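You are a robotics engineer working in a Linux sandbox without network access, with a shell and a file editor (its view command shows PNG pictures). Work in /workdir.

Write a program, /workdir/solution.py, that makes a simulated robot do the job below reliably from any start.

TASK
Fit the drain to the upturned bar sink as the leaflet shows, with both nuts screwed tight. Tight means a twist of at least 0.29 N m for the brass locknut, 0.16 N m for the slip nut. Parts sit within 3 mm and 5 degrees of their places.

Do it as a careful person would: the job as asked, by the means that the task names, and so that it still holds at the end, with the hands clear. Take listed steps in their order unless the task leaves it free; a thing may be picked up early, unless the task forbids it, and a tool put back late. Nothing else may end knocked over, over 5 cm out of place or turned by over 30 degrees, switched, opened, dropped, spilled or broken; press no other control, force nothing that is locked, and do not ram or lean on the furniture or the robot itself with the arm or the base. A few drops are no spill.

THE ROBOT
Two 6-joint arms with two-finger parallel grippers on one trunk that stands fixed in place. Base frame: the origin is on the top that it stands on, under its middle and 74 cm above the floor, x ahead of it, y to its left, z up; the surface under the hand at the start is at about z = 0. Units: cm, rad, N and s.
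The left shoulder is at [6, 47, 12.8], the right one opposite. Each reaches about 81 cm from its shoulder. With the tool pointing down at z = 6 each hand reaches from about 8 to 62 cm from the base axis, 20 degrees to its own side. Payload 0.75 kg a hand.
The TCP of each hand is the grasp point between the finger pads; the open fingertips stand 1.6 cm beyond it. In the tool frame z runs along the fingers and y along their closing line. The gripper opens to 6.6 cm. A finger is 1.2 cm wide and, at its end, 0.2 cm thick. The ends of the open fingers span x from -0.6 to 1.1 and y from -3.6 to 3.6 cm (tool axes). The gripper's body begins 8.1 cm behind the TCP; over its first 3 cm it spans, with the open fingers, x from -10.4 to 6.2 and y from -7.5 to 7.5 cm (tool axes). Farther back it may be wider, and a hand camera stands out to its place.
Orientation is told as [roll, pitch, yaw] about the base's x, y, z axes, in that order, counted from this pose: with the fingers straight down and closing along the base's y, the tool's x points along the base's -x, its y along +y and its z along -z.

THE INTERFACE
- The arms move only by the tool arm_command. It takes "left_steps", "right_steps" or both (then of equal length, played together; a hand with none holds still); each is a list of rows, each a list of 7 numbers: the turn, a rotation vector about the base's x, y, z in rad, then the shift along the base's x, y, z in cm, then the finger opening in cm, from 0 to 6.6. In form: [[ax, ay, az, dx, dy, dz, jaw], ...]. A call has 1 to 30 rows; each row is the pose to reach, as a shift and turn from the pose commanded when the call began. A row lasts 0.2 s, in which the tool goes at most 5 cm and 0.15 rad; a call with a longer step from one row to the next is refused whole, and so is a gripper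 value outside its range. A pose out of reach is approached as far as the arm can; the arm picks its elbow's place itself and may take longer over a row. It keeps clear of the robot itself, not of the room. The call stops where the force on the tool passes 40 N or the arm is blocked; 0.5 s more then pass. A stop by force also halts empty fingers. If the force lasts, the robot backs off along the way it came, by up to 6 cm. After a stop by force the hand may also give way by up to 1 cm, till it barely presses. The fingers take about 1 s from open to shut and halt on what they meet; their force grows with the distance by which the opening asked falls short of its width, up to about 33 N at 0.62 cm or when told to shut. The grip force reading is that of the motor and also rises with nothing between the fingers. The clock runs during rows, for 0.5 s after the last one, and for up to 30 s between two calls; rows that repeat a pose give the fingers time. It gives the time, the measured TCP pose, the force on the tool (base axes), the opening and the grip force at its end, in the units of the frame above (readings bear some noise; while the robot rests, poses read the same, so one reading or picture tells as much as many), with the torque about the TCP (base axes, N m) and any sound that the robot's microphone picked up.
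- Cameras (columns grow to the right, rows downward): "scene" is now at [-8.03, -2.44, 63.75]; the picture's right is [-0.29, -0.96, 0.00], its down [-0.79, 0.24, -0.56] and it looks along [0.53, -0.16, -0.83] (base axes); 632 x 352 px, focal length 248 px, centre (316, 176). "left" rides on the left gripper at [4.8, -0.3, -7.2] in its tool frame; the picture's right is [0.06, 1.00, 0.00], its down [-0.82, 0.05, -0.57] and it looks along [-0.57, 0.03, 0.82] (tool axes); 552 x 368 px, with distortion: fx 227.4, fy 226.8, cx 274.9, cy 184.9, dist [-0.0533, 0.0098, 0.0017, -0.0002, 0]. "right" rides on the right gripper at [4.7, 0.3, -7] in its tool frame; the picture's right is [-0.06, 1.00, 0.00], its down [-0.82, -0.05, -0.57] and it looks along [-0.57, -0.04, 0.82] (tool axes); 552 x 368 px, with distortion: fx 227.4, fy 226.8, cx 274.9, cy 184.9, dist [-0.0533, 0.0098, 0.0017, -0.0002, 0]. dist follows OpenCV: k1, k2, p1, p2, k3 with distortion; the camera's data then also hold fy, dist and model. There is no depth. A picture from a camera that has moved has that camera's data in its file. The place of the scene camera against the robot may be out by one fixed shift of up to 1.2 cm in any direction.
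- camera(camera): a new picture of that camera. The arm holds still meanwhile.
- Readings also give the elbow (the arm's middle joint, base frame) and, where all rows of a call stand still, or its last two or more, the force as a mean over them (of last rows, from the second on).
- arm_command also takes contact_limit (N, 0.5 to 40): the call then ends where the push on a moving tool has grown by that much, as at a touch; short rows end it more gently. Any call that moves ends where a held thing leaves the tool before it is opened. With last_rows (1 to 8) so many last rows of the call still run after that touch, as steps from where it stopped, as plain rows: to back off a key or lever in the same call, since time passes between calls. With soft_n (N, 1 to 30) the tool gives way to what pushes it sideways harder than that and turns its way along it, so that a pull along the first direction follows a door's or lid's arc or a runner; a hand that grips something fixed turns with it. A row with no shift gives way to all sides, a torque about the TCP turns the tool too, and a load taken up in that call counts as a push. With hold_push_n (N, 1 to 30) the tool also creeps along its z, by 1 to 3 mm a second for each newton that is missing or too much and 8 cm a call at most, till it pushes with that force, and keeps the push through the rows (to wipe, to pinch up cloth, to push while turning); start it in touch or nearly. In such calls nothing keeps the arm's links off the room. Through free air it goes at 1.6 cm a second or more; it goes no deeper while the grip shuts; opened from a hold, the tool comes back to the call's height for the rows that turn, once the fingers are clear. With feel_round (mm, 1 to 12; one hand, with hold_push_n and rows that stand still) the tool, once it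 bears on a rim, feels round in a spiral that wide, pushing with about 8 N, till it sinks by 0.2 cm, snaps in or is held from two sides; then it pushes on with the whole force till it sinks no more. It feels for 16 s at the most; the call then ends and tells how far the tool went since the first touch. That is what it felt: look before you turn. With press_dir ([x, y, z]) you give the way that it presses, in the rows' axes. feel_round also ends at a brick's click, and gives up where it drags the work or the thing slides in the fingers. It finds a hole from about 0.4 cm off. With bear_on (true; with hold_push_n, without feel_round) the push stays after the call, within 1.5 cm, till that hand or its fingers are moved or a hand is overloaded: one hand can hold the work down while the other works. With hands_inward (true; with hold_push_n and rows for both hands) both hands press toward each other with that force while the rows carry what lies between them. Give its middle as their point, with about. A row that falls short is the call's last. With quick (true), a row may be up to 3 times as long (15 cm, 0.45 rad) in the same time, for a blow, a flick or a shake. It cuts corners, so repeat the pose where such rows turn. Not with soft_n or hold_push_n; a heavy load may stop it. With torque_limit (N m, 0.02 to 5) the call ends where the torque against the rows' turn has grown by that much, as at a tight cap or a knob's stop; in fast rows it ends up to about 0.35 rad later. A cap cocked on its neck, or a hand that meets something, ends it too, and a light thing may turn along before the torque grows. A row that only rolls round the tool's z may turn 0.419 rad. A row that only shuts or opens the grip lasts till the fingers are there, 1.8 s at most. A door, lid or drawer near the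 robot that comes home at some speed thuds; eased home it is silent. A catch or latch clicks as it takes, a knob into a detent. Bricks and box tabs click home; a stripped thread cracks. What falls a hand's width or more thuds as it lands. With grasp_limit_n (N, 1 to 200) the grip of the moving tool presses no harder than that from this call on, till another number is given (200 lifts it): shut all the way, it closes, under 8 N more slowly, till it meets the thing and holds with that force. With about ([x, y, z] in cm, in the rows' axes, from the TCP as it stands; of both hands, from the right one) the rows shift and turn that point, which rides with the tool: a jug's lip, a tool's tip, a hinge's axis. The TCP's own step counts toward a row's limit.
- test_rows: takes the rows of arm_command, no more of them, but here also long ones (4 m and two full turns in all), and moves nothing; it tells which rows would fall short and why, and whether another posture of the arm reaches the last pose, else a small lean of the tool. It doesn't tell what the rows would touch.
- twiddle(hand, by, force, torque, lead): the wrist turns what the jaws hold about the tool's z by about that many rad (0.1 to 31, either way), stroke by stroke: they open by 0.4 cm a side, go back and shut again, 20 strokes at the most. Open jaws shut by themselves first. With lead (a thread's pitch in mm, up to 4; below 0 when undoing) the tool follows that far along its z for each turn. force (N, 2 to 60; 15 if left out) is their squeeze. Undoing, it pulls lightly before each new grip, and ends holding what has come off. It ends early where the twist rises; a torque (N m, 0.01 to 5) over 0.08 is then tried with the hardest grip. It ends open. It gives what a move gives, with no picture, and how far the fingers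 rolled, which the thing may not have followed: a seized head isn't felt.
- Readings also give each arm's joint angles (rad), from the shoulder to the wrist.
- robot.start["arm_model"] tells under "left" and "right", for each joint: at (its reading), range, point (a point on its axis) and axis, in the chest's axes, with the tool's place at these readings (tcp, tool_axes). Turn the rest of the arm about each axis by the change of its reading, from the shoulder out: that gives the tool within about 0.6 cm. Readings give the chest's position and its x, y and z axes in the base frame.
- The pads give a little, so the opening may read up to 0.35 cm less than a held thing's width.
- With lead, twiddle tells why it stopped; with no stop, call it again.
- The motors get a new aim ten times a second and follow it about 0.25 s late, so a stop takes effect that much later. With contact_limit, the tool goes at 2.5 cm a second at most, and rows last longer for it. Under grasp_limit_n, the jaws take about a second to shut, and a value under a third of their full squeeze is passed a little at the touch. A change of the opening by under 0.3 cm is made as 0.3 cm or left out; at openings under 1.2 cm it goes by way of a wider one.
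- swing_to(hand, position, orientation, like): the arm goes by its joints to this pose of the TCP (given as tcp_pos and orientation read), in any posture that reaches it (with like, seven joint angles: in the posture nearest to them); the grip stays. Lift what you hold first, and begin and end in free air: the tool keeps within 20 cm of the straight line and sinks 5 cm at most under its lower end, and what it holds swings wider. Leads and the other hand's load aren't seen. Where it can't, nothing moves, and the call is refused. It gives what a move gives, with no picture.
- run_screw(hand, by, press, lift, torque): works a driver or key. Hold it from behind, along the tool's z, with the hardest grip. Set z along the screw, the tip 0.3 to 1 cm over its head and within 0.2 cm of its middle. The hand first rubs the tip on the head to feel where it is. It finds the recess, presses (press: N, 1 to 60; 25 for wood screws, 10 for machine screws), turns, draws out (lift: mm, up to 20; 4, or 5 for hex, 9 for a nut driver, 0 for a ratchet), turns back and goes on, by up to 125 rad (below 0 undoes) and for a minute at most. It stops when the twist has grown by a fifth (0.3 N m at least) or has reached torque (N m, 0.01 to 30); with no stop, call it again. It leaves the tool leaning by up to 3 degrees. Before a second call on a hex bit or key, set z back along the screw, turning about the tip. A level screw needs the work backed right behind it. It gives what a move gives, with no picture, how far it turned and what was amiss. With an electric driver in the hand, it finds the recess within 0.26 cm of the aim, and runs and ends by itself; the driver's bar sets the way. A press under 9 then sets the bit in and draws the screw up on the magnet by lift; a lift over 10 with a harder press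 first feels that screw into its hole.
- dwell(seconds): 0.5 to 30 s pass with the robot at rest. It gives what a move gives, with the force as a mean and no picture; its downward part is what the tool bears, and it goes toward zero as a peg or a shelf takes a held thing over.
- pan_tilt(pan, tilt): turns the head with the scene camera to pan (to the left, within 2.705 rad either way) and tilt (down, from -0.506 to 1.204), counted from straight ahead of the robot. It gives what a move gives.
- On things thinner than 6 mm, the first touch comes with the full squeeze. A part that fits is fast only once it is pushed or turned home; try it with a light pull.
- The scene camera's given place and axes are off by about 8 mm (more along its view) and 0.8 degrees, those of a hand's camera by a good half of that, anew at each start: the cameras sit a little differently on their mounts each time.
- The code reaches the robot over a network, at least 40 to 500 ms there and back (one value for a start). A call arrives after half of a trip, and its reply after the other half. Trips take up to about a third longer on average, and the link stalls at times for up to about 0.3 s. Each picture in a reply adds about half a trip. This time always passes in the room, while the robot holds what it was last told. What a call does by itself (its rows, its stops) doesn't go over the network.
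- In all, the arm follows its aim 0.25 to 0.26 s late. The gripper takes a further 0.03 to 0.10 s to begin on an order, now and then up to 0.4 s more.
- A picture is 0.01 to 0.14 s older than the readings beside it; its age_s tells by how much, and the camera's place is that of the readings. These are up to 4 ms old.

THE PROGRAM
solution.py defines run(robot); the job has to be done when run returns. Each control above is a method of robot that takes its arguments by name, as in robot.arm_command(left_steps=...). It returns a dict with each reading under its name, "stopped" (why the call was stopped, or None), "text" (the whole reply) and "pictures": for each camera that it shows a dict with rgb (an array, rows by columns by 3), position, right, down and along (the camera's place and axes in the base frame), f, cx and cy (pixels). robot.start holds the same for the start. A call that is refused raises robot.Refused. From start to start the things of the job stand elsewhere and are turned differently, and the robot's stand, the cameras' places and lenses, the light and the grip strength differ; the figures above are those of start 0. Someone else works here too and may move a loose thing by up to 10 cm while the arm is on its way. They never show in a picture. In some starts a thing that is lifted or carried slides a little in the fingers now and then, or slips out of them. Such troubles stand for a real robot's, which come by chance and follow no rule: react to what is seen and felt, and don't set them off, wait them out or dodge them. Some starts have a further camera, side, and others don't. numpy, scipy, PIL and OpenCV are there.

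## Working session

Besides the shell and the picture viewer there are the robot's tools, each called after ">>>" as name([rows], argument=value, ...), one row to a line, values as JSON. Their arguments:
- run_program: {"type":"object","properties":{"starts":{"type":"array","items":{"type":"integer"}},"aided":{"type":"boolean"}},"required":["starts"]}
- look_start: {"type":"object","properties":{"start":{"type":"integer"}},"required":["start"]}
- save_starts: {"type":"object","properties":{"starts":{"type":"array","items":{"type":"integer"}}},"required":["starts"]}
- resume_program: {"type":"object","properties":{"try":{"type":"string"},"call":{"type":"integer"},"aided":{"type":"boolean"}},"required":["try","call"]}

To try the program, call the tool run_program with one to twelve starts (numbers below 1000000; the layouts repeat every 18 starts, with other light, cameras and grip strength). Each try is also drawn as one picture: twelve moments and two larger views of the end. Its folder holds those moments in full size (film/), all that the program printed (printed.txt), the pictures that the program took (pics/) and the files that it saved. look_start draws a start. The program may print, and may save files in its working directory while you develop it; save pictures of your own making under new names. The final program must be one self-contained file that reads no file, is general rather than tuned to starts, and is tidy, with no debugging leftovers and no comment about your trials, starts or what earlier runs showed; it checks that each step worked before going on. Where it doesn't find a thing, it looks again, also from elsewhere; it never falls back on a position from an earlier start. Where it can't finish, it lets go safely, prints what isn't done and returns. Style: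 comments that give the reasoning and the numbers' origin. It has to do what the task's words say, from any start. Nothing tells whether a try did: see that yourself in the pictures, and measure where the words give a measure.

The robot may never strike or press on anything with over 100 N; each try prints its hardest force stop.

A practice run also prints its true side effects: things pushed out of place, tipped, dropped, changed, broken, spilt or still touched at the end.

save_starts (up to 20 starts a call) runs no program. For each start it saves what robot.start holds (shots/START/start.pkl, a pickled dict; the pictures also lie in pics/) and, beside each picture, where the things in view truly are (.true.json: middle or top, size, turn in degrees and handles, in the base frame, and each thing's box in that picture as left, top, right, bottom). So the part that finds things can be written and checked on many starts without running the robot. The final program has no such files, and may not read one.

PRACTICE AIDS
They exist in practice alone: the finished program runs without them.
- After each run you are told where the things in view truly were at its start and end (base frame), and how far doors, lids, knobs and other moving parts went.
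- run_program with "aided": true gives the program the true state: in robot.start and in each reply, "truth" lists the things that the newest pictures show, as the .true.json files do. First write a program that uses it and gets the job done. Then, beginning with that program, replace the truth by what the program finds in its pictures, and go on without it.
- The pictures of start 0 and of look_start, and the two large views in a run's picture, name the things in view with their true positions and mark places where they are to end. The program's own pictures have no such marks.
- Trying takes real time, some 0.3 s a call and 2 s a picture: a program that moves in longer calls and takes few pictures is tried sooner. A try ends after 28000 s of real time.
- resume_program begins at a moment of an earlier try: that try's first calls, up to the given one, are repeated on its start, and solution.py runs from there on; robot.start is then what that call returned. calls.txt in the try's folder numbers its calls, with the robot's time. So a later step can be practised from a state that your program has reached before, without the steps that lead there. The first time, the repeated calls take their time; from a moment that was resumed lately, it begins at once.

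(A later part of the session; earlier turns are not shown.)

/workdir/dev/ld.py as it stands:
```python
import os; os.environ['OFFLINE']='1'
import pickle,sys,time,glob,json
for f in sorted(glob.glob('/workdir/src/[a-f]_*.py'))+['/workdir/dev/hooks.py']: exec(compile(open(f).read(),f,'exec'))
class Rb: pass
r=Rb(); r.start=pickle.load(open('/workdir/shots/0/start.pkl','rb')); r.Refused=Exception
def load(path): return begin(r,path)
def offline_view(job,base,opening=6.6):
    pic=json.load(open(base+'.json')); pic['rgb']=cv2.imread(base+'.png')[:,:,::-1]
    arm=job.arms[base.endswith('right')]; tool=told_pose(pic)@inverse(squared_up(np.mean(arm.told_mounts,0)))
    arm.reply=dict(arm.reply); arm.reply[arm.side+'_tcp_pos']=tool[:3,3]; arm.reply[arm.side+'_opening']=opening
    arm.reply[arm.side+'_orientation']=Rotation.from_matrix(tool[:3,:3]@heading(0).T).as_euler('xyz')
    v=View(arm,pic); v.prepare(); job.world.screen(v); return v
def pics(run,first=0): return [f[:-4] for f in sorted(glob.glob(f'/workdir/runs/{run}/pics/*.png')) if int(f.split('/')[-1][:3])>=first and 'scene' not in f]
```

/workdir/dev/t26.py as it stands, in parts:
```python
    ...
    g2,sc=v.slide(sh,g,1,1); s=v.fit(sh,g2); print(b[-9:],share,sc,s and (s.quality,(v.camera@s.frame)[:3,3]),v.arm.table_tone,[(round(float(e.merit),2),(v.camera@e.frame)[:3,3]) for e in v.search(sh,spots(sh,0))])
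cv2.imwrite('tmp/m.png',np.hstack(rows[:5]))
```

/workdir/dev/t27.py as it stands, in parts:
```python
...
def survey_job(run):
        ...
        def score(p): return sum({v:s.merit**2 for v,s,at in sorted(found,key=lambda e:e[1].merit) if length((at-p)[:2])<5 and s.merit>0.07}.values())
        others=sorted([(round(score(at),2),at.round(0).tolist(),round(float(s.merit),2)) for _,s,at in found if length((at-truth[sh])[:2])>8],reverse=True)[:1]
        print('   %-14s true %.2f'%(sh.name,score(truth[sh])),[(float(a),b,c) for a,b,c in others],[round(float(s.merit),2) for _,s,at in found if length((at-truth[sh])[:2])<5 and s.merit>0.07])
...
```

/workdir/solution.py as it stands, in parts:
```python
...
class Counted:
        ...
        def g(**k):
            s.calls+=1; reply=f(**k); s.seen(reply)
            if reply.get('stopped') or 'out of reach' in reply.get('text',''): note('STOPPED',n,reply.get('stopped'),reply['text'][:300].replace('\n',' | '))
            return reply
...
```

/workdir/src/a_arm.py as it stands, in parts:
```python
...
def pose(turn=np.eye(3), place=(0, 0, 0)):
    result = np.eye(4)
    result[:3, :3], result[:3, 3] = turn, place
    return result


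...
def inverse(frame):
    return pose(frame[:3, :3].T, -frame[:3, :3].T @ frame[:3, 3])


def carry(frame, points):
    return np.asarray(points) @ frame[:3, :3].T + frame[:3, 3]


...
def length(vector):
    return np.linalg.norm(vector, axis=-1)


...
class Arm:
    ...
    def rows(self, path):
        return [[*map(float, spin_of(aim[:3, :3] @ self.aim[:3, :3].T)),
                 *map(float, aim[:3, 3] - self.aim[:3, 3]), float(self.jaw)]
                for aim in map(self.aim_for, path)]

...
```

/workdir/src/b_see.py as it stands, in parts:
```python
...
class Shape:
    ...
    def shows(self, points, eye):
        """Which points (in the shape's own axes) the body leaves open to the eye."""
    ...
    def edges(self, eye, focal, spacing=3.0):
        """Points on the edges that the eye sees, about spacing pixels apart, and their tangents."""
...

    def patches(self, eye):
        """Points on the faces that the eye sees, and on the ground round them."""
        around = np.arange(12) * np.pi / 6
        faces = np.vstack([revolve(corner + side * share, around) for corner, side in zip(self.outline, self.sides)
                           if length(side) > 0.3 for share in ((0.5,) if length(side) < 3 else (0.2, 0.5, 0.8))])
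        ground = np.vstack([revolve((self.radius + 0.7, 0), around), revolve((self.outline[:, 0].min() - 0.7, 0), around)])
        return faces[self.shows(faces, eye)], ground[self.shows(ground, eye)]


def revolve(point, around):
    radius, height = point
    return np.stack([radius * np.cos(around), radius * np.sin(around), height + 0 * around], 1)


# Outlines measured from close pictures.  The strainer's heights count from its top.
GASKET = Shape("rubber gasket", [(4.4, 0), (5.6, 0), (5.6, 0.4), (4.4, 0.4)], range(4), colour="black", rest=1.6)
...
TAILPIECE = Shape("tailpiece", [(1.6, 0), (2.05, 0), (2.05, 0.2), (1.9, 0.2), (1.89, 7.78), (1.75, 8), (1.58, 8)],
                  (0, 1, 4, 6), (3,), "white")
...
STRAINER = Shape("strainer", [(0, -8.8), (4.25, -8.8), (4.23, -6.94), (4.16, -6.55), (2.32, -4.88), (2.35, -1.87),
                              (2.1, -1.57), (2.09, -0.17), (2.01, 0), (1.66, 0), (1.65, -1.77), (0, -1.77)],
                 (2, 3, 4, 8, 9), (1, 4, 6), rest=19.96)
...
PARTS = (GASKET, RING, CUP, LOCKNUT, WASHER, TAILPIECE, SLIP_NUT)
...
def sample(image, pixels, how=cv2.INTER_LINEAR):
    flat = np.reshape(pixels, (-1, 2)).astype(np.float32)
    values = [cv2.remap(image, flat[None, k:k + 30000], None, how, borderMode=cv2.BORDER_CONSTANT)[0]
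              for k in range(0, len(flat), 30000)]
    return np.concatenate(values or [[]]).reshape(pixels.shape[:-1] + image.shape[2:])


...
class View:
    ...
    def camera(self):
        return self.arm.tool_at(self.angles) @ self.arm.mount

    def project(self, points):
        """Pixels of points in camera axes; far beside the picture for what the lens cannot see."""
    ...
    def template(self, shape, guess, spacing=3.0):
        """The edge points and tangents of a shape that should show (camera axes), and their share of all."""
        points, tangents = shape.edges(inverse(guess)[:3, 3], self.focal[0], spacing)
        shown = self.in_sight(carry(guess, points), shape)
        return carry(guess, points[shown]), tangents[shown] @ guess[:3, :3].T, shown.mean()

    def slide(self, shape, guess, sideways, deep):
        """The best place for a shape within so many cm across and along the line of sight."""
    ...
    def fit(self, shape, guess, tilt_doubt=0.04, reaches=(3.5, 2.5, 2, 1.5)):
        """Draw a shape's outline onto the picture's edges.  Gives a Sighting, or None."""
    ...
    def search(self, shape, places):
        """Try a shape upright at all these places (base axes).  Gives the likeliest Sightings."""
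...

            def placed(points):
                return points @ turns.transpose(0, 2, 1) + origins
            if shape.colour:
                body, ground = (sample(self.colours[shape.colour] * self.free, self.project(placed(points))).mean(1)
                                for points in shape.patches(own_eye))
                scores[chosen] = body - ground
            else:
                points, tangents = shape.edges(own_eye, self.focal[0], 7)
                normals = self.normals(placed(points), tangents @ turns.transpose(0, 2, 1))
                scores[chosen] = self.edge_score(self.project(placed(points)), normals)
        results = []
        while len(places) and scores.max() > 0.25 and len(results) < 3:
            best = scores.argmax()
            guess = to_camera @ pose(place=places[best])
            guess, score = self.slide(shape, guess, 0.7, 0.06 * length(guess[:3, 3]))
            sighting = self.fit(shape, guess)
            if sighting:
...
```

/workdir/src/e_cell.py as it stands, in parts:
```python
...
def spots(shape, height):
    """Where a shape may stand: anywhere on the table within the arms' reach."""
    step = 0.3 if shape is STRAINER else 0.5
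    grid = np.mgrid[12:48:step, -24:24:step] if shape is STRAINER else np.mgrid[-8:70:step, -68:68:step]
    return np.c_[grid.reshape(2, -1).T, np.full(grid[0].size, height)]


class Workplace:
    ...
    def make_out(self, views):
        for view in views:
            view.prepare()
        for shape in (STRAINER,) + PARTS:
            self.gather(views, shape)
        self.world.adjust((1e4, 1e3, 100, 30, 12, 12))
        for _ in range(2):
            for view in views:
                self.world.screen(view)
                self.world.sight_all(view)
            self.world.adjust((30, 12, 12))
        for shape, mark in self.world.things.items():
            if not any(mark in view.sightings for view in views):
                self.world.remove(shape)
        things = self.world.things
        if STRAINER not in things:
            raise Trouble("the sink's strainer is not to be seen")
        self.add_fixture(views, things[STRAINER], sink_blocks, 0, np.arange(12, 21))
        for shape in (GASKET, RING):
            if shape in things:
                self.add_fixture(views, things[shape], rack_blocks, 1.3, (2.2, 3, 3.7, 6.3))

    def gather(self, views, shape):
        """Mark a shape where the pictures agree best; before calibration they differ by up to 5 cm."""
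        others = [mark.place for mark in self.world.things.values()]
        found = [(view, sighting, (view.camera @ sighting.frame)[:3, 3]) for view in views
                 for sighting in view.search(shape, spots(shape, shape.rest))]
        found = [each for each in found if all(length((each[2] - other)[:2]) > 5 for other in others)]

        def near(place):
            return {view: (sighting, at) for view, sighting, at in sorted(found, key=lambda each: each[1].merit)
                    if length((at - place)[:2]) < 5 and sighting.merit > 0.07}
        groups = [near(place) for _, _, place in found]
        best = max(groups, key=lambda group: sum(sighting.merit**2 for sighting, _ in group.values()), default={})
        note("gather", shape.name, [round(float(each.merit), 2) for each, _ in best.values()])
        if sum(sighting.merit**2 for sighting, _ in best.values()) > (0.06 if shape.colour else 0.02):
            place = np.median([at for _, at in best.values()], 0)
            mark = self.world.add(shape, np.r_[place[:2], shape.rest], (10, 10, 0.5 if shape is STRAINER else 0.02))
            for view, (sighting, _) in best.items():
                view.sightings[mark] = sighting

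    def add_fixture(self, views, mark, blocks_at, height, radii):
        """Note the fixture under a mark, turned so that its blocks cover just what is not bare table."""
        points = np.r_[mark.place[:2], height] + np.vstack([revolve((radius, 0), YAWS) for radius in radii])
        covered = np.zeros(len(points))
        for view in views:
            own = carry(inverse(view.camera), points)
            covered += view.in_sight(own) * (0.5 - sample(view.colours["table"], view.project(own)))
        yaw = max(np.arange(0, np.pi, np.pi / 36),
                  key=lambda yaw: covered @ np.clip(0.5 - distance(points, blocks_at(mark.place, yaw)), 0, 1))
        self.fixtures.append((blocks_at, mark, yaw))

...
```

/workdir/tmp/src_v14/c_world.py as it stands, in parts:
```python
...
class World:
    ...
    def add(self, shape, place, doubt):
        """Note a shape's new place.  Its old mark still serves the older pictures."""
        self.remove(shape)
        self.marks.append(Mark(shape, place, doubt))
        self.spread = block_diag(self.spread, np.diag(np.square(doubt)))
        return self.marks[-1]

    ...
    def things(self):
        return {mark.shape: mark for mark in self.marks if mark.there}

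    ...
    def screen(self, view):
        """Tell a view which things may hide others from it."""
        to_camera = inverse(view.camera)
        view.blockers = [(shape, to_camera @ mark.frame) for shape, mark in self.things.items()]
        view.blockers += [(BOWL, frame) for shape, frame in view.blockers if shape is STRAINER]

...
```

```bash
cd /workdir; python3 - <<'E'
p='src/b_see.py'; s=open(p).read()
old=s[s.index("    def patches(self, eye):"):s.index("def revolve(point")]
new='''    def patches(self, eye):
        """Points on the faces that the eye sees, and just beside the body.  Inner walls lie in shade, and are left out."""
        around = np.arange(12) * np.pi / 6
        faces = np.vstack([revolve(corner + side * share, around) for corner, side in zip(self.outline, self.sides)
                           if length(side) > 0.3 and side[1] > -0.3
                           for share in ((0.5,) if length(side) < 3 else (0.2, 0.5, 0.8))])
        beside = [revolve((radius, 0), around) for radius in (self.radius + 0.7, self.outline[:, 0].min() - 0.7)]
        if self.top > 2 * self.radius:
            flanks = np.arctan2(eye[1], eye[0]) + np.array([-1, 1]) * np.pi / 2
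            beside += [revolve((self.radius + 0.7, height), flanks) for height in np.arange(1, self.top)]
        beside = np.vstack(beside)
        return faces[self.shows(faces, eye)], beside[self.shows(beside, eye)]


'''
s=s.replace(old,new)
open(p,'w').write(s)
p='dev/t27.py'; s=open(p).read()
s=s.replace("        others=sorted","        if sh not in truth: truth[sh]=max((at for _,_,at in found),key=score)\n        others=sorted")
open(p,'w').write(s)
E
(python3 dev/t27.py 017_start47 017_start50 017_start36 017_start37 017_start38 017_start40 017_start41 017_start43 > tmp/a.txt &  python3 dev/t27.py 017_start45 017_start48 017_start49 017_start51 016_start20 016_start26 016_start35 016_start39 > tmp/b.txt; wait); cat tmp/a.txt tmp/b.txt | grep -v "gasket\|friction" | cut -c1-130
```

```text
017_start47
   pressure cup   true 1.19 [(0.07, [3.0, -1.0, 2.0], 0.15)] [0.39, 0.37, 0.55, 0.56, 0.54]
   locknut        true 0.95 [(0.04, [45.0, 43.0, -4.0], 0.13)] [0.38, 0.64, 0.32, 0.54]
   sealing washer true 1.23 [] [0.56, 0.49, 0.57, 0.6]
   tailpiece      true 0.00 [(0.03, [57.0, 9.0, -2.0], 0.06)] []
   slip nut       true 1.94 [(0.07, [24.0, -23.0, -5.0], 0.14)] [0.71, 0.73, 0.68, 0.64, 0.19]
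   14 s
017_start50
   pressure cup   true 2.06 [(0.14, [1.0, -1.0, 2.0], 0.12)] [0.36, 0.28, 0.66, 0.66, 0.67, 0.49, 0.55]
   locknut        true 0.52 [(0.01, [23.0, 24.0, 2.0], 0.07)] [0.08, 0.45, 0.33, 0.45]
   sealing washer true 0.96 [] [0.5, 0.14, 0.44, 0.28, 0.31, 0.59]
   tailpiece      true 0.02 [(0.01, [57.0, 25.0, 1.0], 0.07)] [0.15]
   slip nut       true 3.20 [(0.64, [35.0, -44.0, -3.0], 0.34)] [0.86, 0.72, 0.69, 0.88, 0.83]
   16 s
017_start36
   pressure cup   true 1.53 [(0.09, [2.0, 1.0, 0.0], 0.02)] [0.63, 0.58, 0.59, 0.67]
   locknut        true 1.23 [(0.02, [29.0, 24.0, -0.0], 0.07)] [0.25, 0.43, 0.65, 0.58, 0.47]
   sealing washer true 0.21 [] [0.24, 0.23, 0.32]
   tailpiece      true 0.75 [(0.01, [56.0, 4.0, -2.0], 0.03)] [0.87]
   slip nut       true 2.30 [(0.09, [44.0, -52.0, -3.0], 0.18)] [0.77, 0.82, 0.59, 0.73, 0.29, 0.26]
   15 s
017_start37
   pressure cup   true 1.83 [(0.09, [4.0, 1.0, -1.0], 0.11)] [0.29, 0.43, 0.4, 0.74, 0.68, 0.62]
   locknut        true 0.83 [(0.01, [35.0, 25.0, 3.0], 0.02)] [0.37, 0.21, 0.5, 0.37, 0.52]
   sealing washer true 0.38 [] [0.35, 0.33, 0.25, 0.28]
   tailpiece      true 1.11 [(0.04, [42.0, 7.0, -4.0], 0.07)] [0.61, 0.36, 0.86]
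   slip nut       true 3.74 [(0.1, [52.0, -36.0, -2.0], 0.13)] [0.94, 0.82, 0.73, 0.92, 0.9]
   16 s
017_start38
   pressure cup   true 0.93 [(0.16, [1.0, 2.0, 2.0], 0.14)] [0.43, 0.43, 0.75]
   locknut        true 0.30 [(0.01, [22.0, 23.0, 3.0], 0.06)] [0.41, 0.3, 0.21]
   sealing washer true 1.21 [(0.01, [71.0, 17.0, -3.0], 0.07)] [0.54, 0.68, 0.47, 0.49]
   tailpiece      true 1.73 [(0.01, [44.0, 5.0, -1.0], 0.08)] [0.49, 0.44, 0.19, 0.63, 0.31, 0.16, 0.46, 0.45, 0.09, 0.74, 0.58, 0
   slip nut       true 3.18 [(0.27, [20.0, -26.0, 2.0], 0.32)] [0.72, 0.76, 0.79, 0.8, 0.88, 0.19]
   17 s
017_start40
   pressure cup   true 1.25 [(0.05, [-4.0, 6.0, -1.0], 0.11)] [0.58, 0.54, 0.52, 0.6]
   locknut        true 0.97 [(0.04, [-1.0, -2.0, -3.0], 0.21)] [0.35, 0.57, 0.44, 0.58]
   sealing washer true 0.35 [] [0.3, 0.32, 0.39]
   tailpiece      true 0.00 [(0.15, [24.0, -37.0, -1.0], 0.38)] []
   slip nut       true 2.48 [(0.32, [34.0, -23.0, -3.0], 0.2)] [0.66, 0.62, 0.62, 0.93, 0.64]
   15 s
017_start41
   pressure cup   true 1.72 [(0.11, [-1.0, -2.0, 0.0], 0.07)] [0.67, 0.62, 0.62, 0.7]
   locknut        true 0.90 [(0.03, [21.0, 22.0, 2.0], 0.07)] [0.36, 0.31, 0.38, 0.59, 0.43]
   sealing washer true 2.83 [(0.0, [66.0, 37.0, -4.0], 0.03)] [0.84, 0.81, 0.78, 0.61, 0.69]
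   tailpiece      true 1.09 [(0.02, [64.0, -69.0, 0.0], 0.16)] [0.64, 0.43, 0.82]
   slip nut       true 2.25 [(0.12, [53.0, -24.0, -3.0], 0.12)] [0.74, 0.85, 0.55, 0.83]
   14 s
017_start43
   pressure cup   true 1.93 [(0.11, [3.0, -0.0, 2.0], 0.11)] [0.31, 0.33, 0.7, 0.69, 0.52, 0.7]
   locknut        true 0.24 [(0.06, [41.0, 68.0, -3.0], 0.17)] [0.3, 0.2, 0.17, 0.27]
   sealing washer true 1.95 [] [0.38, 0.38, 0.46, 0.63, 0.44, 0.31, 0.38, 0.6, 0.52]
   tailpiece      true 0.21 [(0.01, [51.0, 16.0, 3.0], 0.08)] [0.46, 0.12]
   slip nut       true 0.61 [(0.21, [12.0, -24.0, 2.0], 0.19)] [0.61, 0.49]
   15 s
017_start45
   pressure cup   true 2.47 [(0.12, [2.0, -1.0, 4.0], 0.16)] [0.47, 0.52, 0.49, 0.42, 0.57, 0.66, 0.62, 0.42, 0.5]
   locknut        true 0.80 [(0.0, [68.0, 37.0, 0.0], 0.04)] [0.41, 0.22, 0.23, 0.52, 0.38, 0.2, 0.27]
   sealing washer true 1.98 [] [0.63, 0.55, 0.55, 0.67, 0.52, 0.52]
   tailpiece      true 0.41 [(0.01, [50.0, -9.0, -2.0], 0.07)] [0.64, 0.25]
   slip nut       true 2.10 [(0.86, [25.0, -38.0, -4.0], 0.39)] [0.46, 0.69, 0.74, 0.92]
   16 s
017_start48
   pressure cup   true 3.25 [(0.1, [3.0, 1.0, 1.0], 0.13)] [0.54, 0.49, 0.36, 0.35, 0.47, 0.64, 0.7, 0.44, 0.64, 0.65, 0.58]
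   locknut        true 0.72 [(0.01, [21.0, 25.0, 3.0], 0.07)] [0.34, 0.55, 0.45, 0.31]
   sealing washer true 1.55 [(0.01, [30.0, -27.0, 2.0], 0.12)] [0.39, 0.39, 0.72, 0.52, 0.39, 0.56]
   tailpiece      true 0.00 [(0.04, [47.0, -6.0, 1.0], 0.11)] []
   slip nut       true 2.53 [(0.03, [41.0, -53.0, -3.0], 0.17)] [0.82, 0.66, 0.68, 0.67, 0.72]
   17 s
017_start49
   pressure cup   true 1.87 [(0.18, [4.0, -3.0, 2.0], 0.11)] [0.47, 0.42, 0.63, 0.66, 0.52, 0.61]
   locknut        true 0.26 [(0.01, [35.0, 28.0, 1.0], 0.08)] [0.25, 0.34, 0.19, 0.14, 0.17]
   sealing washer true 0.69 [(0.0, [64.0, 37.0, 1.0], 0.04)] [0.44, 0.6, 0.33, 0.18]
   tailpiece      true 0.88 [(0.03, [44.0, 15.0, -2.0], 0.04)] [0.56, 0.27, 0.75, 0.28]
   slip nut       true 0.90 [(0.07, [40.0, -8.0, -4.0], 0.15)] [0.55, 0.48, 0.61]
   18 s
017_start51
   pressure cup   true 1.40 [(0.08, [2.0, 3.0, 1.0], 0.09)] [0.37, 0.5, 0.47, 0.43, 0.52, 0.58]
   locknut        true 0.77 [(0.01, [28.0, 33.0, 3.0], 0.08)] [0.13, 0.18, 0.09, 0.48, 0.57, 0.39]
   sealing washer true 1.70 [] [0.36, 0.4, 0.72, 0.49, 0.56, 0.59]
   tailpiece      true 0.63 [(0.0, [61.0, 21.0, -1.0], 0.02)] [0.39, 0.17, 0.08, 0.69, 0.34, 0.21]
   slip nut       true 2.07 [(0.07, [33.0, -7.0, -3.0], 0.21)] [0.73, 0.72, 0.32, 0.75, 0.6]
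   18 s
016_start20
   pressure cup   true 1.19 [(0.09, [2.0, 4.0, 2.0], 0.13)] [0.58, 0.56, 0.73]
   locknut        true 0.34 [(0.0, [36.0, 20.0, 3.0], 0.05)] [0.41, 0.32, 0.27]
   sealing washer true 0.84 [(0.0, [64.0, 25.0, -3.0], 0.03)] [0.53, 0.55, 0.23, 0.45]
   tailpiece      true 1.68 [(0.02, [45.0, 4.0, -3.0], 0.11)] [0.53, 0.22, 0.71, 0.45, 0.16, 0.5, 0.39, 0.09, 0.67, 0.45, 0.44]
   slip nut       true 2.64 [(0.22, [20.0, -27.0, 3.0], 0.36)] [0.66, 0.73, 0.82, 0.62, 0.76, 0.18]
   15 s
016_start26
   pressure cup   true 1.46 [(0.15, [1.0, -6.0, 2.0], 0.16)] [0.43, 0.34, 0.66, 0.57, 0.63]
   locknut        true 0.30 [(0.01, [23.0, 18.0, 3.0], 0.09)] [0.36, 0.22, 0.24, 0.18, 0.19]
   sealing washer true 0.85 [] [0.75, 0.26, 0.25, 0.39]
   tailpiece      true 0.38 [(0.0, [73.0, -23.0, -1.0], 0.0)] [0.48, 0.41, 0.37, 0.31, 0.17]
   slip nut       true 2.08 [(0.04, [50.0, 32.0, 3.0], 0.15)] [0.69, 0.54, 0.53, 0.78, 0.65]
   17 s
016_start35
   pressure cup   true 1.60 [(0.13, [0.0, 0.0, 2.0], 0.15)] [0.61, 0.44, 0.68, 0.43, 0.63]
   locknut        true 1.78 [(0.02, [22.0, 22.0, 1.0], 0.11)] [0.41, 0.63, 0.58, 0.62, 0.7]
   sealing washer true 0.53 [] [0.46, 0.32, 0.38, 0.26]
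   tailpiece      true 0.78 [(0.01, [47.0, 11.0, -2.0], 0.08)] [0.88, 0.11]
   slip nut       true 2.19 [(0.09, [48.0, -52.0, -4.0], 0.2)] [0.67, 0.66, 0.75, 0.78, 0.36]
   15 s
016_start39
   pressure cup   true 2.16 [(0.12, [1.0, -1.0, 1.0], 0.09)] [0.39, 0.38, 0.62, 0.33, 0.64, 0.57, 0.53, 0.58]
   locknut        true 0.60 [] [0.1, 0.24, 0.61, 0.35, 0.19]
   sealing washer true 0.52 [] [0.54, 0.23, 0.31, 0.16, 0.23]
   tailpiece      true 1.12 [(0.1, [35.0, -28.0, -3.0], 0.19)] [0.69, 0.55, 0.8, 0.45]
   slip nut       true 2.20 [(0.21, [19.0, -23.0, 2.0], 0.17)] [0.73, 0.56, 0.59, 0.72, 0.7]
   18 s/workdir/src/b_see.py:329: RuntimeWarning: Mean of empty slice.
  body, ground = (sample(self.colours[shape.colour] * self.free, self.project(placed(points))).mean(1)
numpy/_core/_methods.py:136: RuntimeWarning: invalid value encountered in divide
  ret = um.true_divide(
/workdir/src/b_see.py:329: RuntimeWarning: Mean of empty slice.
  body, ground = (sample(self.colours[shape.colour] * self.free, self.project(placed(points))).mean(1)
numpy/_core/_methods.py:136: RuntimeWarning: invalid value encountered in divide
  ret = um.true_divide(
```

```bash
cd /workdir; cat > dev/t28.py <<'E'
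__name__='m'
exec(open('/workdir/dev/t27.py').read())
sh=TAILPIECE; rows=[]
for run in sys.argv[1:]:
    job,views,truth=survey_job(run); P=truth[sh]; row=[]; print(run,P)
    for k,v in enumerate(views):
        job.world.screen(v); g=inverse(v.camera)@pose(place=P)
        if g[2,3]<5: continue
        pts,_,share=v.template(sh,g)
        if share<0.5: continue
        best=None
        for d in [0*X]+list(revolve((2.0,0),np.arange(6)*np.pi/3)):
            g2,sc=v.slide(sh,inverse(v.camera)@pose(place=P+d),1.3,2)
            if best is None or sc>best[1]: best=(g2,sc)
        s=v.fit(sh,best[0]); g=s.frame if s else best[0]
        c=v.project(carry(g,4*Z)).astype(int); x0,y0=np.clip(c-50,0,[552-100,368-100])
        im=cv2.resize(v.image[y0:y0+100,x0:x0+100,::-1].astype(np.uint8),(200,200),interpolation=cv2.INTER_CUBIC)
        m=cv2.resize((np.dstack([v.colours['steel'],v.colours['table'],v.colours['white']])[y0:y0+100,x0:x0+100]*255).astype(np.uint8),(200,200),interpolation=cv2.INTER_NEAREST)
        b,gr=[carry(g,p) for p in sh.patches(inverse(g)[:3,3])]
        for u in v.project(b): cv2.circle(m,tuple(((u-[x0,y0]+.5)*2).astype(int)),1,(0,0,0),-1)
        row.append(np.hstack([im,m]))
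        print('  ',k,'share %.2f edge %.2f q %.2f'%(share,best[1],s.quality if s else 0),'white %.2f %.2f steel %.2f %.2f'%tuple(sample(v.colours[c],v.project(p)).mean() for c in ('white','steel') for p in (b,gr)),[(round(float(e.merit),2),(v.camera@e.frame)[:2,3].round(0).tolist()) for e in v.search(sh,spots(sh,0))])
    row=(row+[np.zeros((200,400,3),np.uint8)]*4)[:4]; rows.append(np.hstack(row))
cv2.imwrite('tmp/m.png',np.vstack(rows))
E
python3 dev/t28.py 017_start47 017_start40 017_start48 017_start50 2>&1 | grep -v Warn | cut -c1-190
```

```text
  body, ground = (sample(self.colours[shape.colour] * self.free, self.project(placed(points))).mean(1)
  ret = um.true_divide(
017_start47 [ 22.5 -26.1   0. ]
   3 share 0.65 edge 0.61 q 0.00 white 0.24 0.43 steel 0.28 0.48 [(0.06, [44.0, 9.0]), (0.05, [54.0, 25.0]), (0.04, [56.0, 13.0])]
   17 share 1.00 edge 0.76 q 0.74 white 0.44 0.00 steel 0.71 0.00 []
   18 share 1.00 edge 0.68 q 0.91 white 0.44 0.00 steel 0.69 0.00 []
   19 share 0.62 edge 0.78 q 0.83 white 0.51 0.00 steel 0.69 0.00 []
017_start40 [ 32.5 -28.6   0. ]
   3 share 1.00 edge 0.17 q 0.32 white 0.00 0.06 steel 0.00 0.12 [(0.75, [26.0, -29.0]), (0.6, [26.0, -29.0]), (0.38, [24.0, -37.0])]
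   4 share 1.00 edge 0.12 q 0.39 white 0.00 0.06 steel 0.01 0.25 [(0.23, [51.0, 18.0]), (0.1, [55.0, 16.0]), (0.01, [65.0, -20.0])]
   5 share 1.00 edge 0.17 q 0.38 white 0.00 0.07 steel 0.00 0.12 []
   10 share 1.00 edge 0.78 q 0.95 white 0.77 0.00 steel 0.87 0.00 []
   15 share 0.69 edge 0.81 q 0.68 white 1.00 0.07 steel 1.00 0.12 []
   17 share 1.00 edge 0.73 q 0.70 white 0.74 0.04 steel 0.94 0.04 []
   19 share 1.00 edge 0.82 q 0.86 white 0.72 0.00 steel 0.89 0.00 []
017_start48 [ 37.6 -51.    0. ]
   4 share 1.00 edge 0.45 q 0.86 white 0.79 0.00 steel 0.82 0.00 [(0.13, [46.0, -6.0]), (0.03, [48.0, 6.0]), (0.01, [71.0, -26.0])]
   5 share 1.00 edge 0.37 q 0.88 white 0.88 0.22 steel 0.88 0.29 []
   10 share 1.00 edge 0.90 q 1.00 white 0.91 0.00 steel 0.91 0.00 []
   11 share 0.91 edge 0.88 q 0.96 white 0.89 0.00 steel 0.89 0.00 []
   12 share 0.69 edge 0.97 q 1.00 white 0.38 0.00 steel 0.39 0.00 [(0.16, [62.0, -69.0]), (0.08, [45.0, -9.0]), (0.0, [67.0, -52.0])]
   19 share 1.00 edge 0.91 q 0.98 white 0.88 0.00 steel 0.88 0.00 []
017_start50 [ 32.  -42.4   0. ]
   4 share 1.00 edge 0.78 q 0.90 white 0.84 0.00 steel 0.84 0.00 [(0.15, [32.0, -41.0]), (0.05, [53.0, 12.0]), (0.01, [58.0, 19.0])]
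   5 share 1.00 edge 0.77 q 0.93 white 0.74 0.00 steel 0.76 0.00 []
   9 share 0.56 edge 0.75 q 0.00 white 0.76 0.05 steel 0.82 0.37 []
   10 share 1.00 edge 0.89 q 0.96 white 0.97 0.02 steel 0.97 0.07 []
   11 share 1.00 edge 0.90 q 0.95 white 0.99 0.03 steel 0.99 0.05 []
   17 share 1.00 edge 0.93 q 0.92 white 1.00 0.00 steel 1.00 0.08 []
   18 share 1.00 edge 0.83 q 0.77 white 0.80 0.07 steel 0.98 0.15 []
   19 share 1.00 edge 0.92 q 0.96 white 0.94 0.02 steel 0.94 0.08 []
```

View /workdir/tmp/m.png

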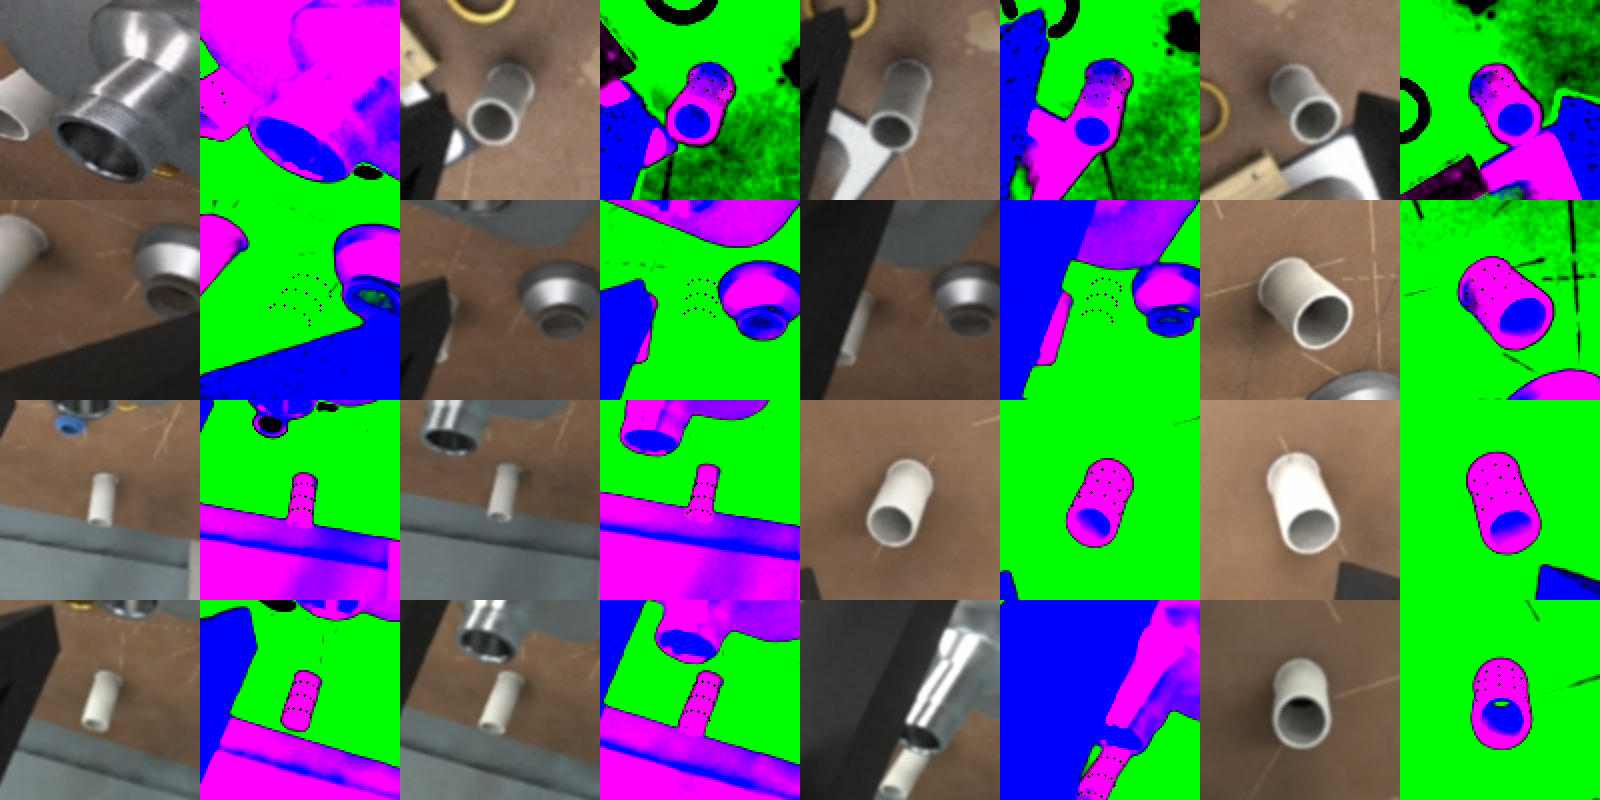

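```bash
cd /workdir; python3 - <<'E'
p='src/b_see.py'; s=open(p).read()
old=s[s.index("                body, ground = (sample(self.colours[shape.colour] * self.free"):s.index("            else:\n                points, tangents = shape.edges(own_eye")]
new='''                body, beside = (sample(self.colours[shape.colour] * self.free, self.project(placed(points))).sum(1)
                                / max(len(points), 1) for points in shape.patches(own_eye))
                scores[chosen] = body - beside
'''
s=s.replace(old,new)
open(p,'w').write(s)
E
(python3 dev/t27.py 017_start47 017_start50 017_start36 017_start37 017_start38 017_start40 017_start41 017_start43 > tmp/a.txt &  python3 dev/t27.py 017_start45 017_start48 017_start49 017_start51 016_start20 016_start26 016_start35 016_start39 > tmp/b.txt; wait); cat tmp/a.txt tmp/b.txt | grep  "tailp" | cut -c1-150; cat tmp/a.txt tmp/b.txt | grep  "gasket\|friction" | cut -c1-70
```

```text
   tailpiece      true 0.53 [(0.11, [42.0, 43.0, 2.0], 0.12)] [0.41, 0.39, 0.17, 0.42]
   tailpiece      true 2.75 [(0.21, [30.0, 45.0, -0.0], 0.02)] [0.15, 0.69, 0.8, 0.77, 0.67, 0.75]
   tailpiece      true 3.03 [(0.12, [35.0, 34.0, 3.0], 0.1)] [0.84, 0.12, 0.88, 0.26, 0.87, 0.89]
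   tailpiece      true 2.92 [(0.97, [26.0, 44.0, 2.0], 0.46)] [0.61, 0.36, 0.81, 0.14, 0.8, 0.12, 0.86, 0.71, 0.29, 0.1]
   tailpiece      true 3.48 [(0.58, [26.0, 41.0, -0.0], 0.28)] [0.49, 0.44, 0.19, 0.63, 0.31, 0.16, 0.62, 0.53, 0.23, 0.5, 0.24, 0.53, 0.48, 0.25, 0.5
   tailpiece      true 0.84 [(0.35, [27.0, 46.0, -0.0], 0.29)] [0.58, 0.45, 0.55]
   tailpiece      true 3.26 [(0.67, [27.0, 38.0, -2.0], 0.24)] [0.64, 0.43, 0.82, 0.83, 0.81, 0.34, 0.58, 0.69, 0.52, 0.13]
   tailpiece      true 0.61 [(0.02, [30.0, -21.0, -3.0], 0.12)] [0.46, 0.12, 0.47, 0.42]
   tailpiece      true 1.66 [(0.49, [23.0, 43.0, 2.0], 0.37)] [0.64, 0.25, 0.7, 0.57, 0.65]
   tailpiece      true 1.94 [(0.34, [33.0, 43.0, -1.0], 0.26)] [0.76, 0.72, 0.14, 0.61, 0.7]
   tailpiece      true 1.79 [(0.15, [19.0, -24.0, -4.0], 0.38)] [0.56, 0.27, 0.75, 0.28, 0.41, 0.27, 0.36, 0.3, 0.45, 0.37, 0.39, 0.35, 0.09]
   tailpiece      true 1.46 [(0.26, [32.0, 50.0, 4.0], 0.13)] [0.39, 0.17, 0.08, 0.69, 0.34, 0.21, 0.22, 0.2, 0.34, 0.46, 0.08, 0.55, 0.39, 0.08]
   tailpiece      true 2.83 [(0.6, [26.0, 41.0, 3.0], 0.4)] [0.53, 0.22, 0.71, 0.45, 0.16, 0.58, 0.38, 0.18, 0.5, 0.51, 0.51, 0.24, 0.5, 0.39, 0.09, 0
   tailpiece      true 1.44 [(0.26, [33.0, 49.0, 1.0], 0.33)] [0.48, 0.41, 0.37, 0.31, 0.17, 0.24, 0.52, 0.42, 0.63, 0.32, 0.49, 0.37]
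   tailpiece      true 3.09 [(0.19, [31.0, 33.0, -3.0], 0.23)] [0.88, 0.14, 0.87, 0.22, 0.88, 0.11, 0.89, 0.17]
   tailpiece      true 2.60 [(0.27, [28.0, 52.0, 1.0], 0.39)] [0.69, 0.55, 0.8, 0.45, 0.61, 0.59, 0.23, 0.33, 0.76, 0.48, 0.43, 0.28]
   rubber gasket  true 1.91 [(0.01, [50.0, -33.0, 4.0], 0.08)] [0.46, 
   friction ring  true 3.02 [] [0.49, 0.51, 0.86, 0.81, 0.24, 0.82, 0.
   rubber gasket  true 1.52 [(0.01, [48.0, -28.0, -2.0], 0.07)] [0.25,
   friction ring  true 3.78 [] [0.77, 0.87, 0.88, 0.48, 0.82, 0.45, 0.
   rubber gasket  true 2.62 [(0.01, [36.0, 4.0, 3.0], 0.06)] [0.51, 0.
   friction ring  true 2.88 [] [0.57, 0.82, 0.8, 0.79, 0.26, 0.7, 0.24
   rubber gasket  true 1.42 [(0.02, [47.0, -18.0, -1.0], 0.01)] [0.4, 
   friction ring  true 3.15 [] [0.84, 0.59, 0.79, 0.82, 0.21, 0.72, 0.
   rubber gasket  true 1.30 [(0.01, [26.0, 5.0, 4.0], 0.06)] [0.28, 0.
   friction ring  true 3.21 [] [0.82, 0.58, 0.82, 0.83, 0.53, 0.67, 0.
   rubber gasket  true 1.37 [(0.03, [46.0, -16.0, -1.0], 0.09)] [0.71,
   friction ring  true 1.89 [] [0.87, 0.57, 0.8, 0.43]
   rubber gasket  true 1.93 [(0.03, [47.0, -40.0, -0.0], 0.08)] [0.52,
   friction ring  true 3.93 [] [0.74, 0.87, 0.82, 0.82, 0.71, 0.72, 0.
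   rubber gasket  true 1.77 [(0.01, [29.0, -14.0, 2.0], 0.08)] [0.39, 
   friction ring  true 2.98 [] [0.87, 0.78, 0.48, 0.5, 0.81, 0.69]
   rubber gasket  true 1.44 [(0.04, [50.0, -7.0, 4.0], 0.09)] [0.67, 0
   friction ring  true 3.26 [] [0.73, 0.82, 0.84, 0.84, 0.7, 0.4]
   rubber gasket  true 1.37 [(0.06, [50.0, -9.0, -1.0], 0.08)] [0.36, 
   friction ring  true 3.30 [] [0.67, 0.85, 0.85, 0.85, 0.45, 0.6, 0.3
   rubber gasket  true 1.61 [(0.03, [34.0, -31.0, -2.0], 0.02)] [0.75,
   friction ring  true 3.10 [] [0.87, 0.89, 0.49, 0.88, 0.42, 0.55, 0.
   rubber gasket  true 1.86 [(0.02, [52.0, -19.0, -2.0], 0.06)] [0.55,
   friction ring  true 2.70 [] [0.77, 0.37, 0.6, 0.48, 0.51, 0.87, 0.6
   rubber gasket  true 1.23 [(0.02, [22.0, 21.0, 3.0], 0.16)] [0.27, 0
   friction ring  true 3.30 [] [0.86, 0.59, 0.89, 0.86, 0.43, 0.64, 0.
   rubber gasket  true 1.43 [(0.01, [33.0, -9.0, -1.0], 0.04)] [0.75, 
   friction ring  true 3.07 [] [0.79, 0.8, 0.83, 0.36, 0.84, 0.49, 0.2
   rubber gasket  true 2.01 [(0.01, [37.0, -30.0, -0.0], 0.1)] [0.53, 
   friction ring  true 3.98 [] [0.78, 0.89, 0.78, 0.77, 0.73, 0.74, 0.
   rubber gasket  true 2.20 [(0.04, [46.0, -20.0, 3.0], 0.1)] [0.72, 0
   friction ring  true 2.61 [] [0.71, 0.55, 0.82, 0.4, 0.47, 0.75, 0.4
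```

```bash
cd /workdir; python3 - <<'E'
p='src/e_cell.py'; s=open(p).read()
s=s.replace("""        for shape in (STRAINER,) + PARTS:
            self.gather(views, shape)
""","""        self.gather(views)
""")
old=s[s.index("    def gather(self, views, shape):"):s.index("    def add_fixture(")]
new='''    def vacant(self, shape, place):
        """Whether no known thing stands where a shape is thought to be."""
        return all(length((place - mark.place)[:2]) > 0.8 * (shape.radius + other.radius) + 1
                   for other, mark in self.world.things.items())

    def gather(self, views):
        """Mark each shape where the pictures agree best; before calibration they differ by up to 5 cm.

        The clearest case goes first, so that one white part is not taken for the other.
        """
        cases = []
        for shape in (STRAINER,) + PARTS:
            found = sorted(((view, sighting, (view.camera @ sighting.frame)[:3, 3]) for view in views
                            for sighting in view.search(shape, spots(shape, shape.rest)) if sighting.merit > 0.07),
                           key=lambda each: each[1].merit)
            for _, _, place in found:
                group = {view: (sighting, at) for view, sighting, at in found if length((at - place)[:2]) < 5}
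                evidence = sum(sighting.merit**2 for sighting, _ in group.values())
                # The strainer has no colour to go by, and scores about a third as high.
                cases.append((evidence * (1 if shape.colour else 3), shape, group))
        for evidence, shape, group in sorted(cases, key=lambda case: -case[0]):
            place = np.r_[np.median([at[:2] for _, at in group.values()], 0), shape.rest]
            if evidence > 0.08 and shape not in self.world.things and self.vacant(shape, place):
                note("gather", shape.name, evidence, place)
                mark = self.world.add(shape, place, (10, 10, 0.5 if shape is STRAINER else 0.02))
                for view, (sighting, _) in group.items():
                    view.sightings[mark] = sighting

'''
s=s.replace(old,new)
open(p,'w').write(s)
E
cat > dev/t29.py <<'E'
__name__='m'
exec(open('/workdir/dev/t27.py').read())
for run in sys.argv[1:]:
    job,views,truth=survey_job(run); ev={}
    def note(*a):
        if a[0]=='gather': ev[a[1]]=a[2]
    job.make_out(views); T=job.world.things
    print(run,' '.join('%s %.2f/%d/%.1f'%(sh.name[-4:],ev.get(sh.name,0),sum(T[sh] in v.sightings for v in views),length(T[sh].place-truth.get(sh,T[sh].place))) if sh in T else sh.name+' MISSING' for sh in (STRAINER,)+PARTS),[round(f[2],2) for f in job.fixtures],flush=True)
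E
(python3 dev/t29.py 017_start47 017_start50 017_start36 017_start37 017_start38 017_start40 017_start41 017_start43 > tmp/a.txt &  python3 dev/t29.py 017_start45 017_start48 017_start49 017_start51 016_start20 016_start26 016_start35 016_start39 > tmp/b.txt; wait); cat tmp/a.txt tmp/b.txt | sed 's/np.float64//g'
```

```text
017_start47 iner 0.90/8/0.0 sket 2.00/9/0.6 ring 3.36/9/0.6  cup 1.22/7/0.7 knut 0.84/6/0.7 sher 1.29/4/0.0 iece 0.56/6/0.6  nut 1.94/4/0.6 [(0.0), (3.05), (0.09)]
017_start50 iner 1.47/10/0.1 sket 1.52/9/0.5 ring 3.78/8/0.5  cup 2.06/9/0.2 knut 0.52/7/0.2 sher 0.96/5/0.2 iece 2.75/5/0.1  nut 3.20/5/0.7 [(0.0), (0.09), (0.0)]
017_start36 iner 1.39/8/0.1 sket 2.62/10/0.4 ring 2.88/9/0.4  cup 1.53/7/0.1 knut 1.23/5/0.1 sher 0.21/3/0.2 iece 3.03/5/0.0  nut 2.30/4/0.4 [(0.0), (3.05), (0.09)]
017_start37 iner 1.12/6/0.2 sket 1.42/7/0.3 ring 3.15/7/0.3  cup 1.83/9/0.2 knut 0.83/5/0.2 sher 0.38/4/0.2 iece 2.92/4/0.2  nut 3.74/5/0.4 [(0.0), (0.0), (0.09)]
017_start38 iner 0.37/5/0.1 sket 1.30/6/0.3 ring 3.21/8/0.4  cup 0.93/5/0.0 knut 0.30/5/0.2 sher 1.21/4/0.2 iece 3.48/12/0.3  nut 3.18/5/0.4 [(0.0), (0.09), (0.09)]
017_start40 iner 0.59/6/0.1 sket 1.37/5/0.4 ring 2.55/8/0.4  cup 1.25/10/0.2 knut 1.17/6/0.0 sher 0.43/4/0.1 iece 0.84/5/0.2  nut 2.48/5/0.5 [(0.0), (3.05), (0.0)]
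017_start41 iner 0.90/8/0.1 sket 1.93/9/0.2 ring 3.93/10/0.2  cup 1.72/6/0.1 knut 0.90/6/0.2 sher 2.83/5/0.1 iece 3.26/6/0.1  nut 2.25/4/0.3 [(0.0), (0.0), (0.09)]
017_start43 iner 0.72/8/0.2 sket 1.77/5/0.2 ring 2.98/6/0.3  cup 1.93/8/0.6 knut 0.24/4/0.6 sher 3.58/13/0.6 iece 0.61/5/0.4  nut 0.85/4/0.5 [(0.0), (0.0), (0.0)]
017_start45 iner 2.00/9/0.0 sket 1.44/7/0.1 ring 3.26/8/0.1  cup 2.47/12/0.2 knut 0.80/6/0.1 sher 1.98/6/0.2 iece 1.66/4/0.2  nut 2.10/4/0.1 [(0.0), (0.09), (0.0)]
017_start48 iner 0.83/9/0.1 sket 1.49/9/0.4 ring 3.30/9/0.5  cup 3.25/13/0.5 knut 0.72/4/0.3 sher 1.55/5/0.3 iece 1.94/5/0.5  nut 2.53/5/0.6 [(0.0), (3.05), (0.09)]
017_start49 iner 1.47/5/0.1 sket 1.61/4/0.2 ring 3.10/8/0.3  cup 1.87/6/0.2 knut 0.26/4/0.0 sher 0.69/6/0.1 iece 1.79/7/0.2  nut 0.90/3/0.3 [(0.0), (3.05), (0.09)]
017_start51 iner 0.77/9/0.1 sket 1.86/7/0.6 ring 2.70/8/0.6  cup 1.40/9/0.6 knut 0.77/5/0.6 sher 1.70/5/0.6 iece 1.46/7/0.6  nut 2.07/5/0.5 [(0.0), (0.0), (0.0)]
016_start20 iner 0.54/7/0.0 sket 1.23/6/0.4 ring 3.32/7/0.4  cup 1.19/5/0.2 knut 0.34/4/0.2 sher 0.84/4/0.2 iece 2.86/11/0.3  nut 2.64/5/0.5 [(0.0), (0.09), (0.0)]
016_start26 iner 0.84/9/0.1 sket 1.44/9/0.5 ring 3.08/8/0.6  cup 1.46/9/0.6 knut 0.30/4/0.3 sher 0.98/5/0.2 iece 1.44/8/0.4  nut 2.08/5/0.7 [(0.0), (0.09), (0.09)]
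016_start35 iner 1.13/7/0.1 sket 2.01/9/0.5 ring 3.97/9/0.6  cup 1.60/8/0.3 knut 1.78/5/0.1 sher 0.53/4/0.1 iece 3.09/4/0.3  nut 2.19/4/0.7 [(0.0), (0.09), (0.09)]
016_start39 iner 0.99/8/0.1 sket 2.20/5/0.9 ring 2.61/7/0.9  cup 2.16/10/0.7 knut 0.60/5/0.7 sher 0.29/5/0.8 iece 2.60/7/0.7  nut 2.20/5/1.0 [(0.0), (0.0), (0.0)]
```

```bash
cd /workdir; python3 - <<'E'
import re,glob,numpy as np
np.set_printoptions(precision=2,suppress=True,linewidth=200)
D={}
for f in sorted(glob.glob('runs/01[67]*/printed.txt')):
    run=f.split('/')[1]
    for l in open(f):
        m=re.match(r'  \[c(\d+) \d+s\] plan (.*) \[.*\] (left|right) \S+ (\S+) (\S+)',l)
        if m: name=m[2]; k=0
        m=re.match(r'  \[c(\d+) \d+s\] held \[(.*)\] (\S+)',l)
        if m: D.setdefault(name,[]).append((run,int(m[1]),k,np.array(m[2].split(),float),float(m[3]))); k+=1
        if 'held not seen' in l: D.setdefault(name,[]).append((run,0,k,None,0)); k+=1
for n,L in D.items():
    A=np.array([e[3] for e in L if e[2]==0 and e[3] is not None]); B=np.array([e[3] for e in L if e[2]>0 and e[3] is not None])
    print(n,len(L),'unseen',[(e[0][-2:],e[2]) for e in L if e[3] is None])
    print('   first: median',np.median(A,0),'mad',1.5*np.median(np.abs(A-np.median(A,0)),0),' later mad',1.5*np.median(np.abs(B),0),'q',np.percentile([e[4] for e in L],[5,25,50,75]))
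    for e in L:
        if e[3] is not None and (np.abs(e[3][:3]).max()>0.3 or np.abs(e[3][3:]).max()>0.06): print('      ',e[0][-2:],e[1],e[2],e[3],e[4])
E
```

```text
rubber gasket 72 unseen []
   first: median [ 0.07  0.02  0.04  0.02 -0.01] mad [0.18 0.04 0.33 0.02 0.02]  later mad [0.01 0.01 0.02 0.   0.01] q [0.63 0.7  0.74 0.79]
       26 80 0 [0.14 0.13 0.31 0.05 0.02] 0.78
       26 95 3 [-0.    0.14  0.39  0.04  0.04] 0.679
       40 75 0 [ 0.16  0.01 -0.3  -0.01 -0.01] 0.796
       41 75 0 [ 0.12 -0.02 -0.34  0.02 -0.03] 0.759
       49 82 1 [-0.03 -0.    0.53 -0.02  0.  ] 0.694
       50 88 3 [-0.02 -0.13 -1.02  0.14 -0.11] 0.657
       50 91 4 [ 0.01 -0.06 -0.42  0.03 -0.09] 0.62
       50 93 5 [ 0.01  0.13  1.22 -0.2   0.17] 0.683
       50 97 6 [-0.02 -0.1  -0.99  0.22 -0.09] 0.701
       50 119 10 [-0.09 -0.49 -1.23  0.3  -0.02] 0.561
       50 122 11 [ 0.04  0.44  1.02 -0.25  0.02] 0.778
       51 73 0 [ 0.24  0.02 -0.32 -0.04 -0.01] 0.868
friction ring 61 unseen []
   first: median [ 0.14  0.02  0.   -0.01 -0.01] mad [0.1  0.01 0.2  0.01 0.01]  later mad [0.01 0.01 0.01 0.   0.  ] q [0.74 0.8  0.82 0.86]
       49 111 0 [ 0.32  0.03  0.01  0.   -0.01] 0.882
pressure cup 61 unseen []
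   first: median [ 0.    0.01 -0.01  0.   -0.  ] mad [0.15 0.01 0.1  0.   0.  ]  later mad [0.   0.   0.01 0.   0.  ] q [0.84 0.88 0.9  0.92]
       43 127 1 [0.33 0.01 0.56 0.   0.03] 0.921
       49 145 1 [ 0.02  0.01  0.44  0.01 -0.01] 0.842
locknut 60 unseen []
   first: median [-0.02  0.01 -0.02 -0.    0.  ] mad [0.07 0.03 0.05 0.01 0.01]  later mad [0.01 0.   0.02 0.   0.01] q [0.72 0.79 0.83 0.88]
       26 178 1 [-0.1   0.01  0.31  0.03 -0.11] 0.687
       26 186 3 [ 0.01 -0.01 -0.08  0.05  0.12] 0.752
       26 189 4 [-0.    0.01  0.06 -0.03 -0.1 ] 0.718
       26 198 5 [-0.    0.   -0.   -0.08 -0.01] 0.94
       51 203 1 [ 0.15  0.    0.34 -0.    0.04] 0.875
sealing washer 57 unseen []
   first: median [-0.04  0.01 -0.12  0.   -0.01] mad [0.1  0.01 0.06 0.   0.01]  later mad [0.02 0.   0.04 0.   0.01] q [0.84 0.89 0.92 0.94]
       37 311 3 [ 0.01 -0.   -0.01  0.01 -0.06] 0.851
       51 316 1 [ 0.07 -0.01  0.27  0.    0.07] 0.952
tailpiece 55 unseen []
   first: median [ 0.01 -0.   -0.01  0.   -0.  ] mad [0.16 0.02 0.07 0.01 0.01]  later mad [0.01 0.01 0.01 0.   0.  ] q [0.67 0.72 0.75 0.77]
       41 329 0 [ 0.03 -0.02  0.99  0.01 -0.01] 0.853
       49 322 0 [-0.62 -0.28  0.3   0.09  0.26] 0.696
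       49 324 1 [ 0.49  0.2  -0.21 -0.07 -0.18] 0.658
       49 328 2 [-0.12 -0.11  0.38  0.05  0.1 ] 0.629
       49 336 3 [-0.07  0.39 -0.03 -0.12 -0.02] 0.717
       49 339 4 [ 0.04 -0.44  0.06  0.12  0.02] 0.603
       51 338 0 [-0.1  -0.1   0.21  0.04  0.09] 0.754
       51 340 1 [ 0.12  0.03 -0.62 -0.02 -0.04] 0.729
       51 346 2 [0.   0.04 0.5  0.   0.03] 0.684
slip nut 55 unseen [('49', 3)]
   first: median [-0.02  0.   -0.03  0.   -0.  ] mad [0.07 0.03 0.12 0.01 0.  ]  later mad [0.02 0.   0.02 0.   0.  ] q [0.77 0.82 0.85 0.88]
       40 387 1 [ 0.07  0.    0.4   0.01 -0.  ] 0.799
       40 396 2 [ 0.09  0.    0.51 -0.01 -0.  ] 0.877
       43 348 3 [ 0.14 -0.05 -0.34 -0.1  -0.  ] 0.852
       43 352 4 [ 0.02  0.07 -0.01 -0.06 -0.07] 0.741
       51 367 0 [-0.52  0.    0.16  0.   -0.  ] 0.842
```

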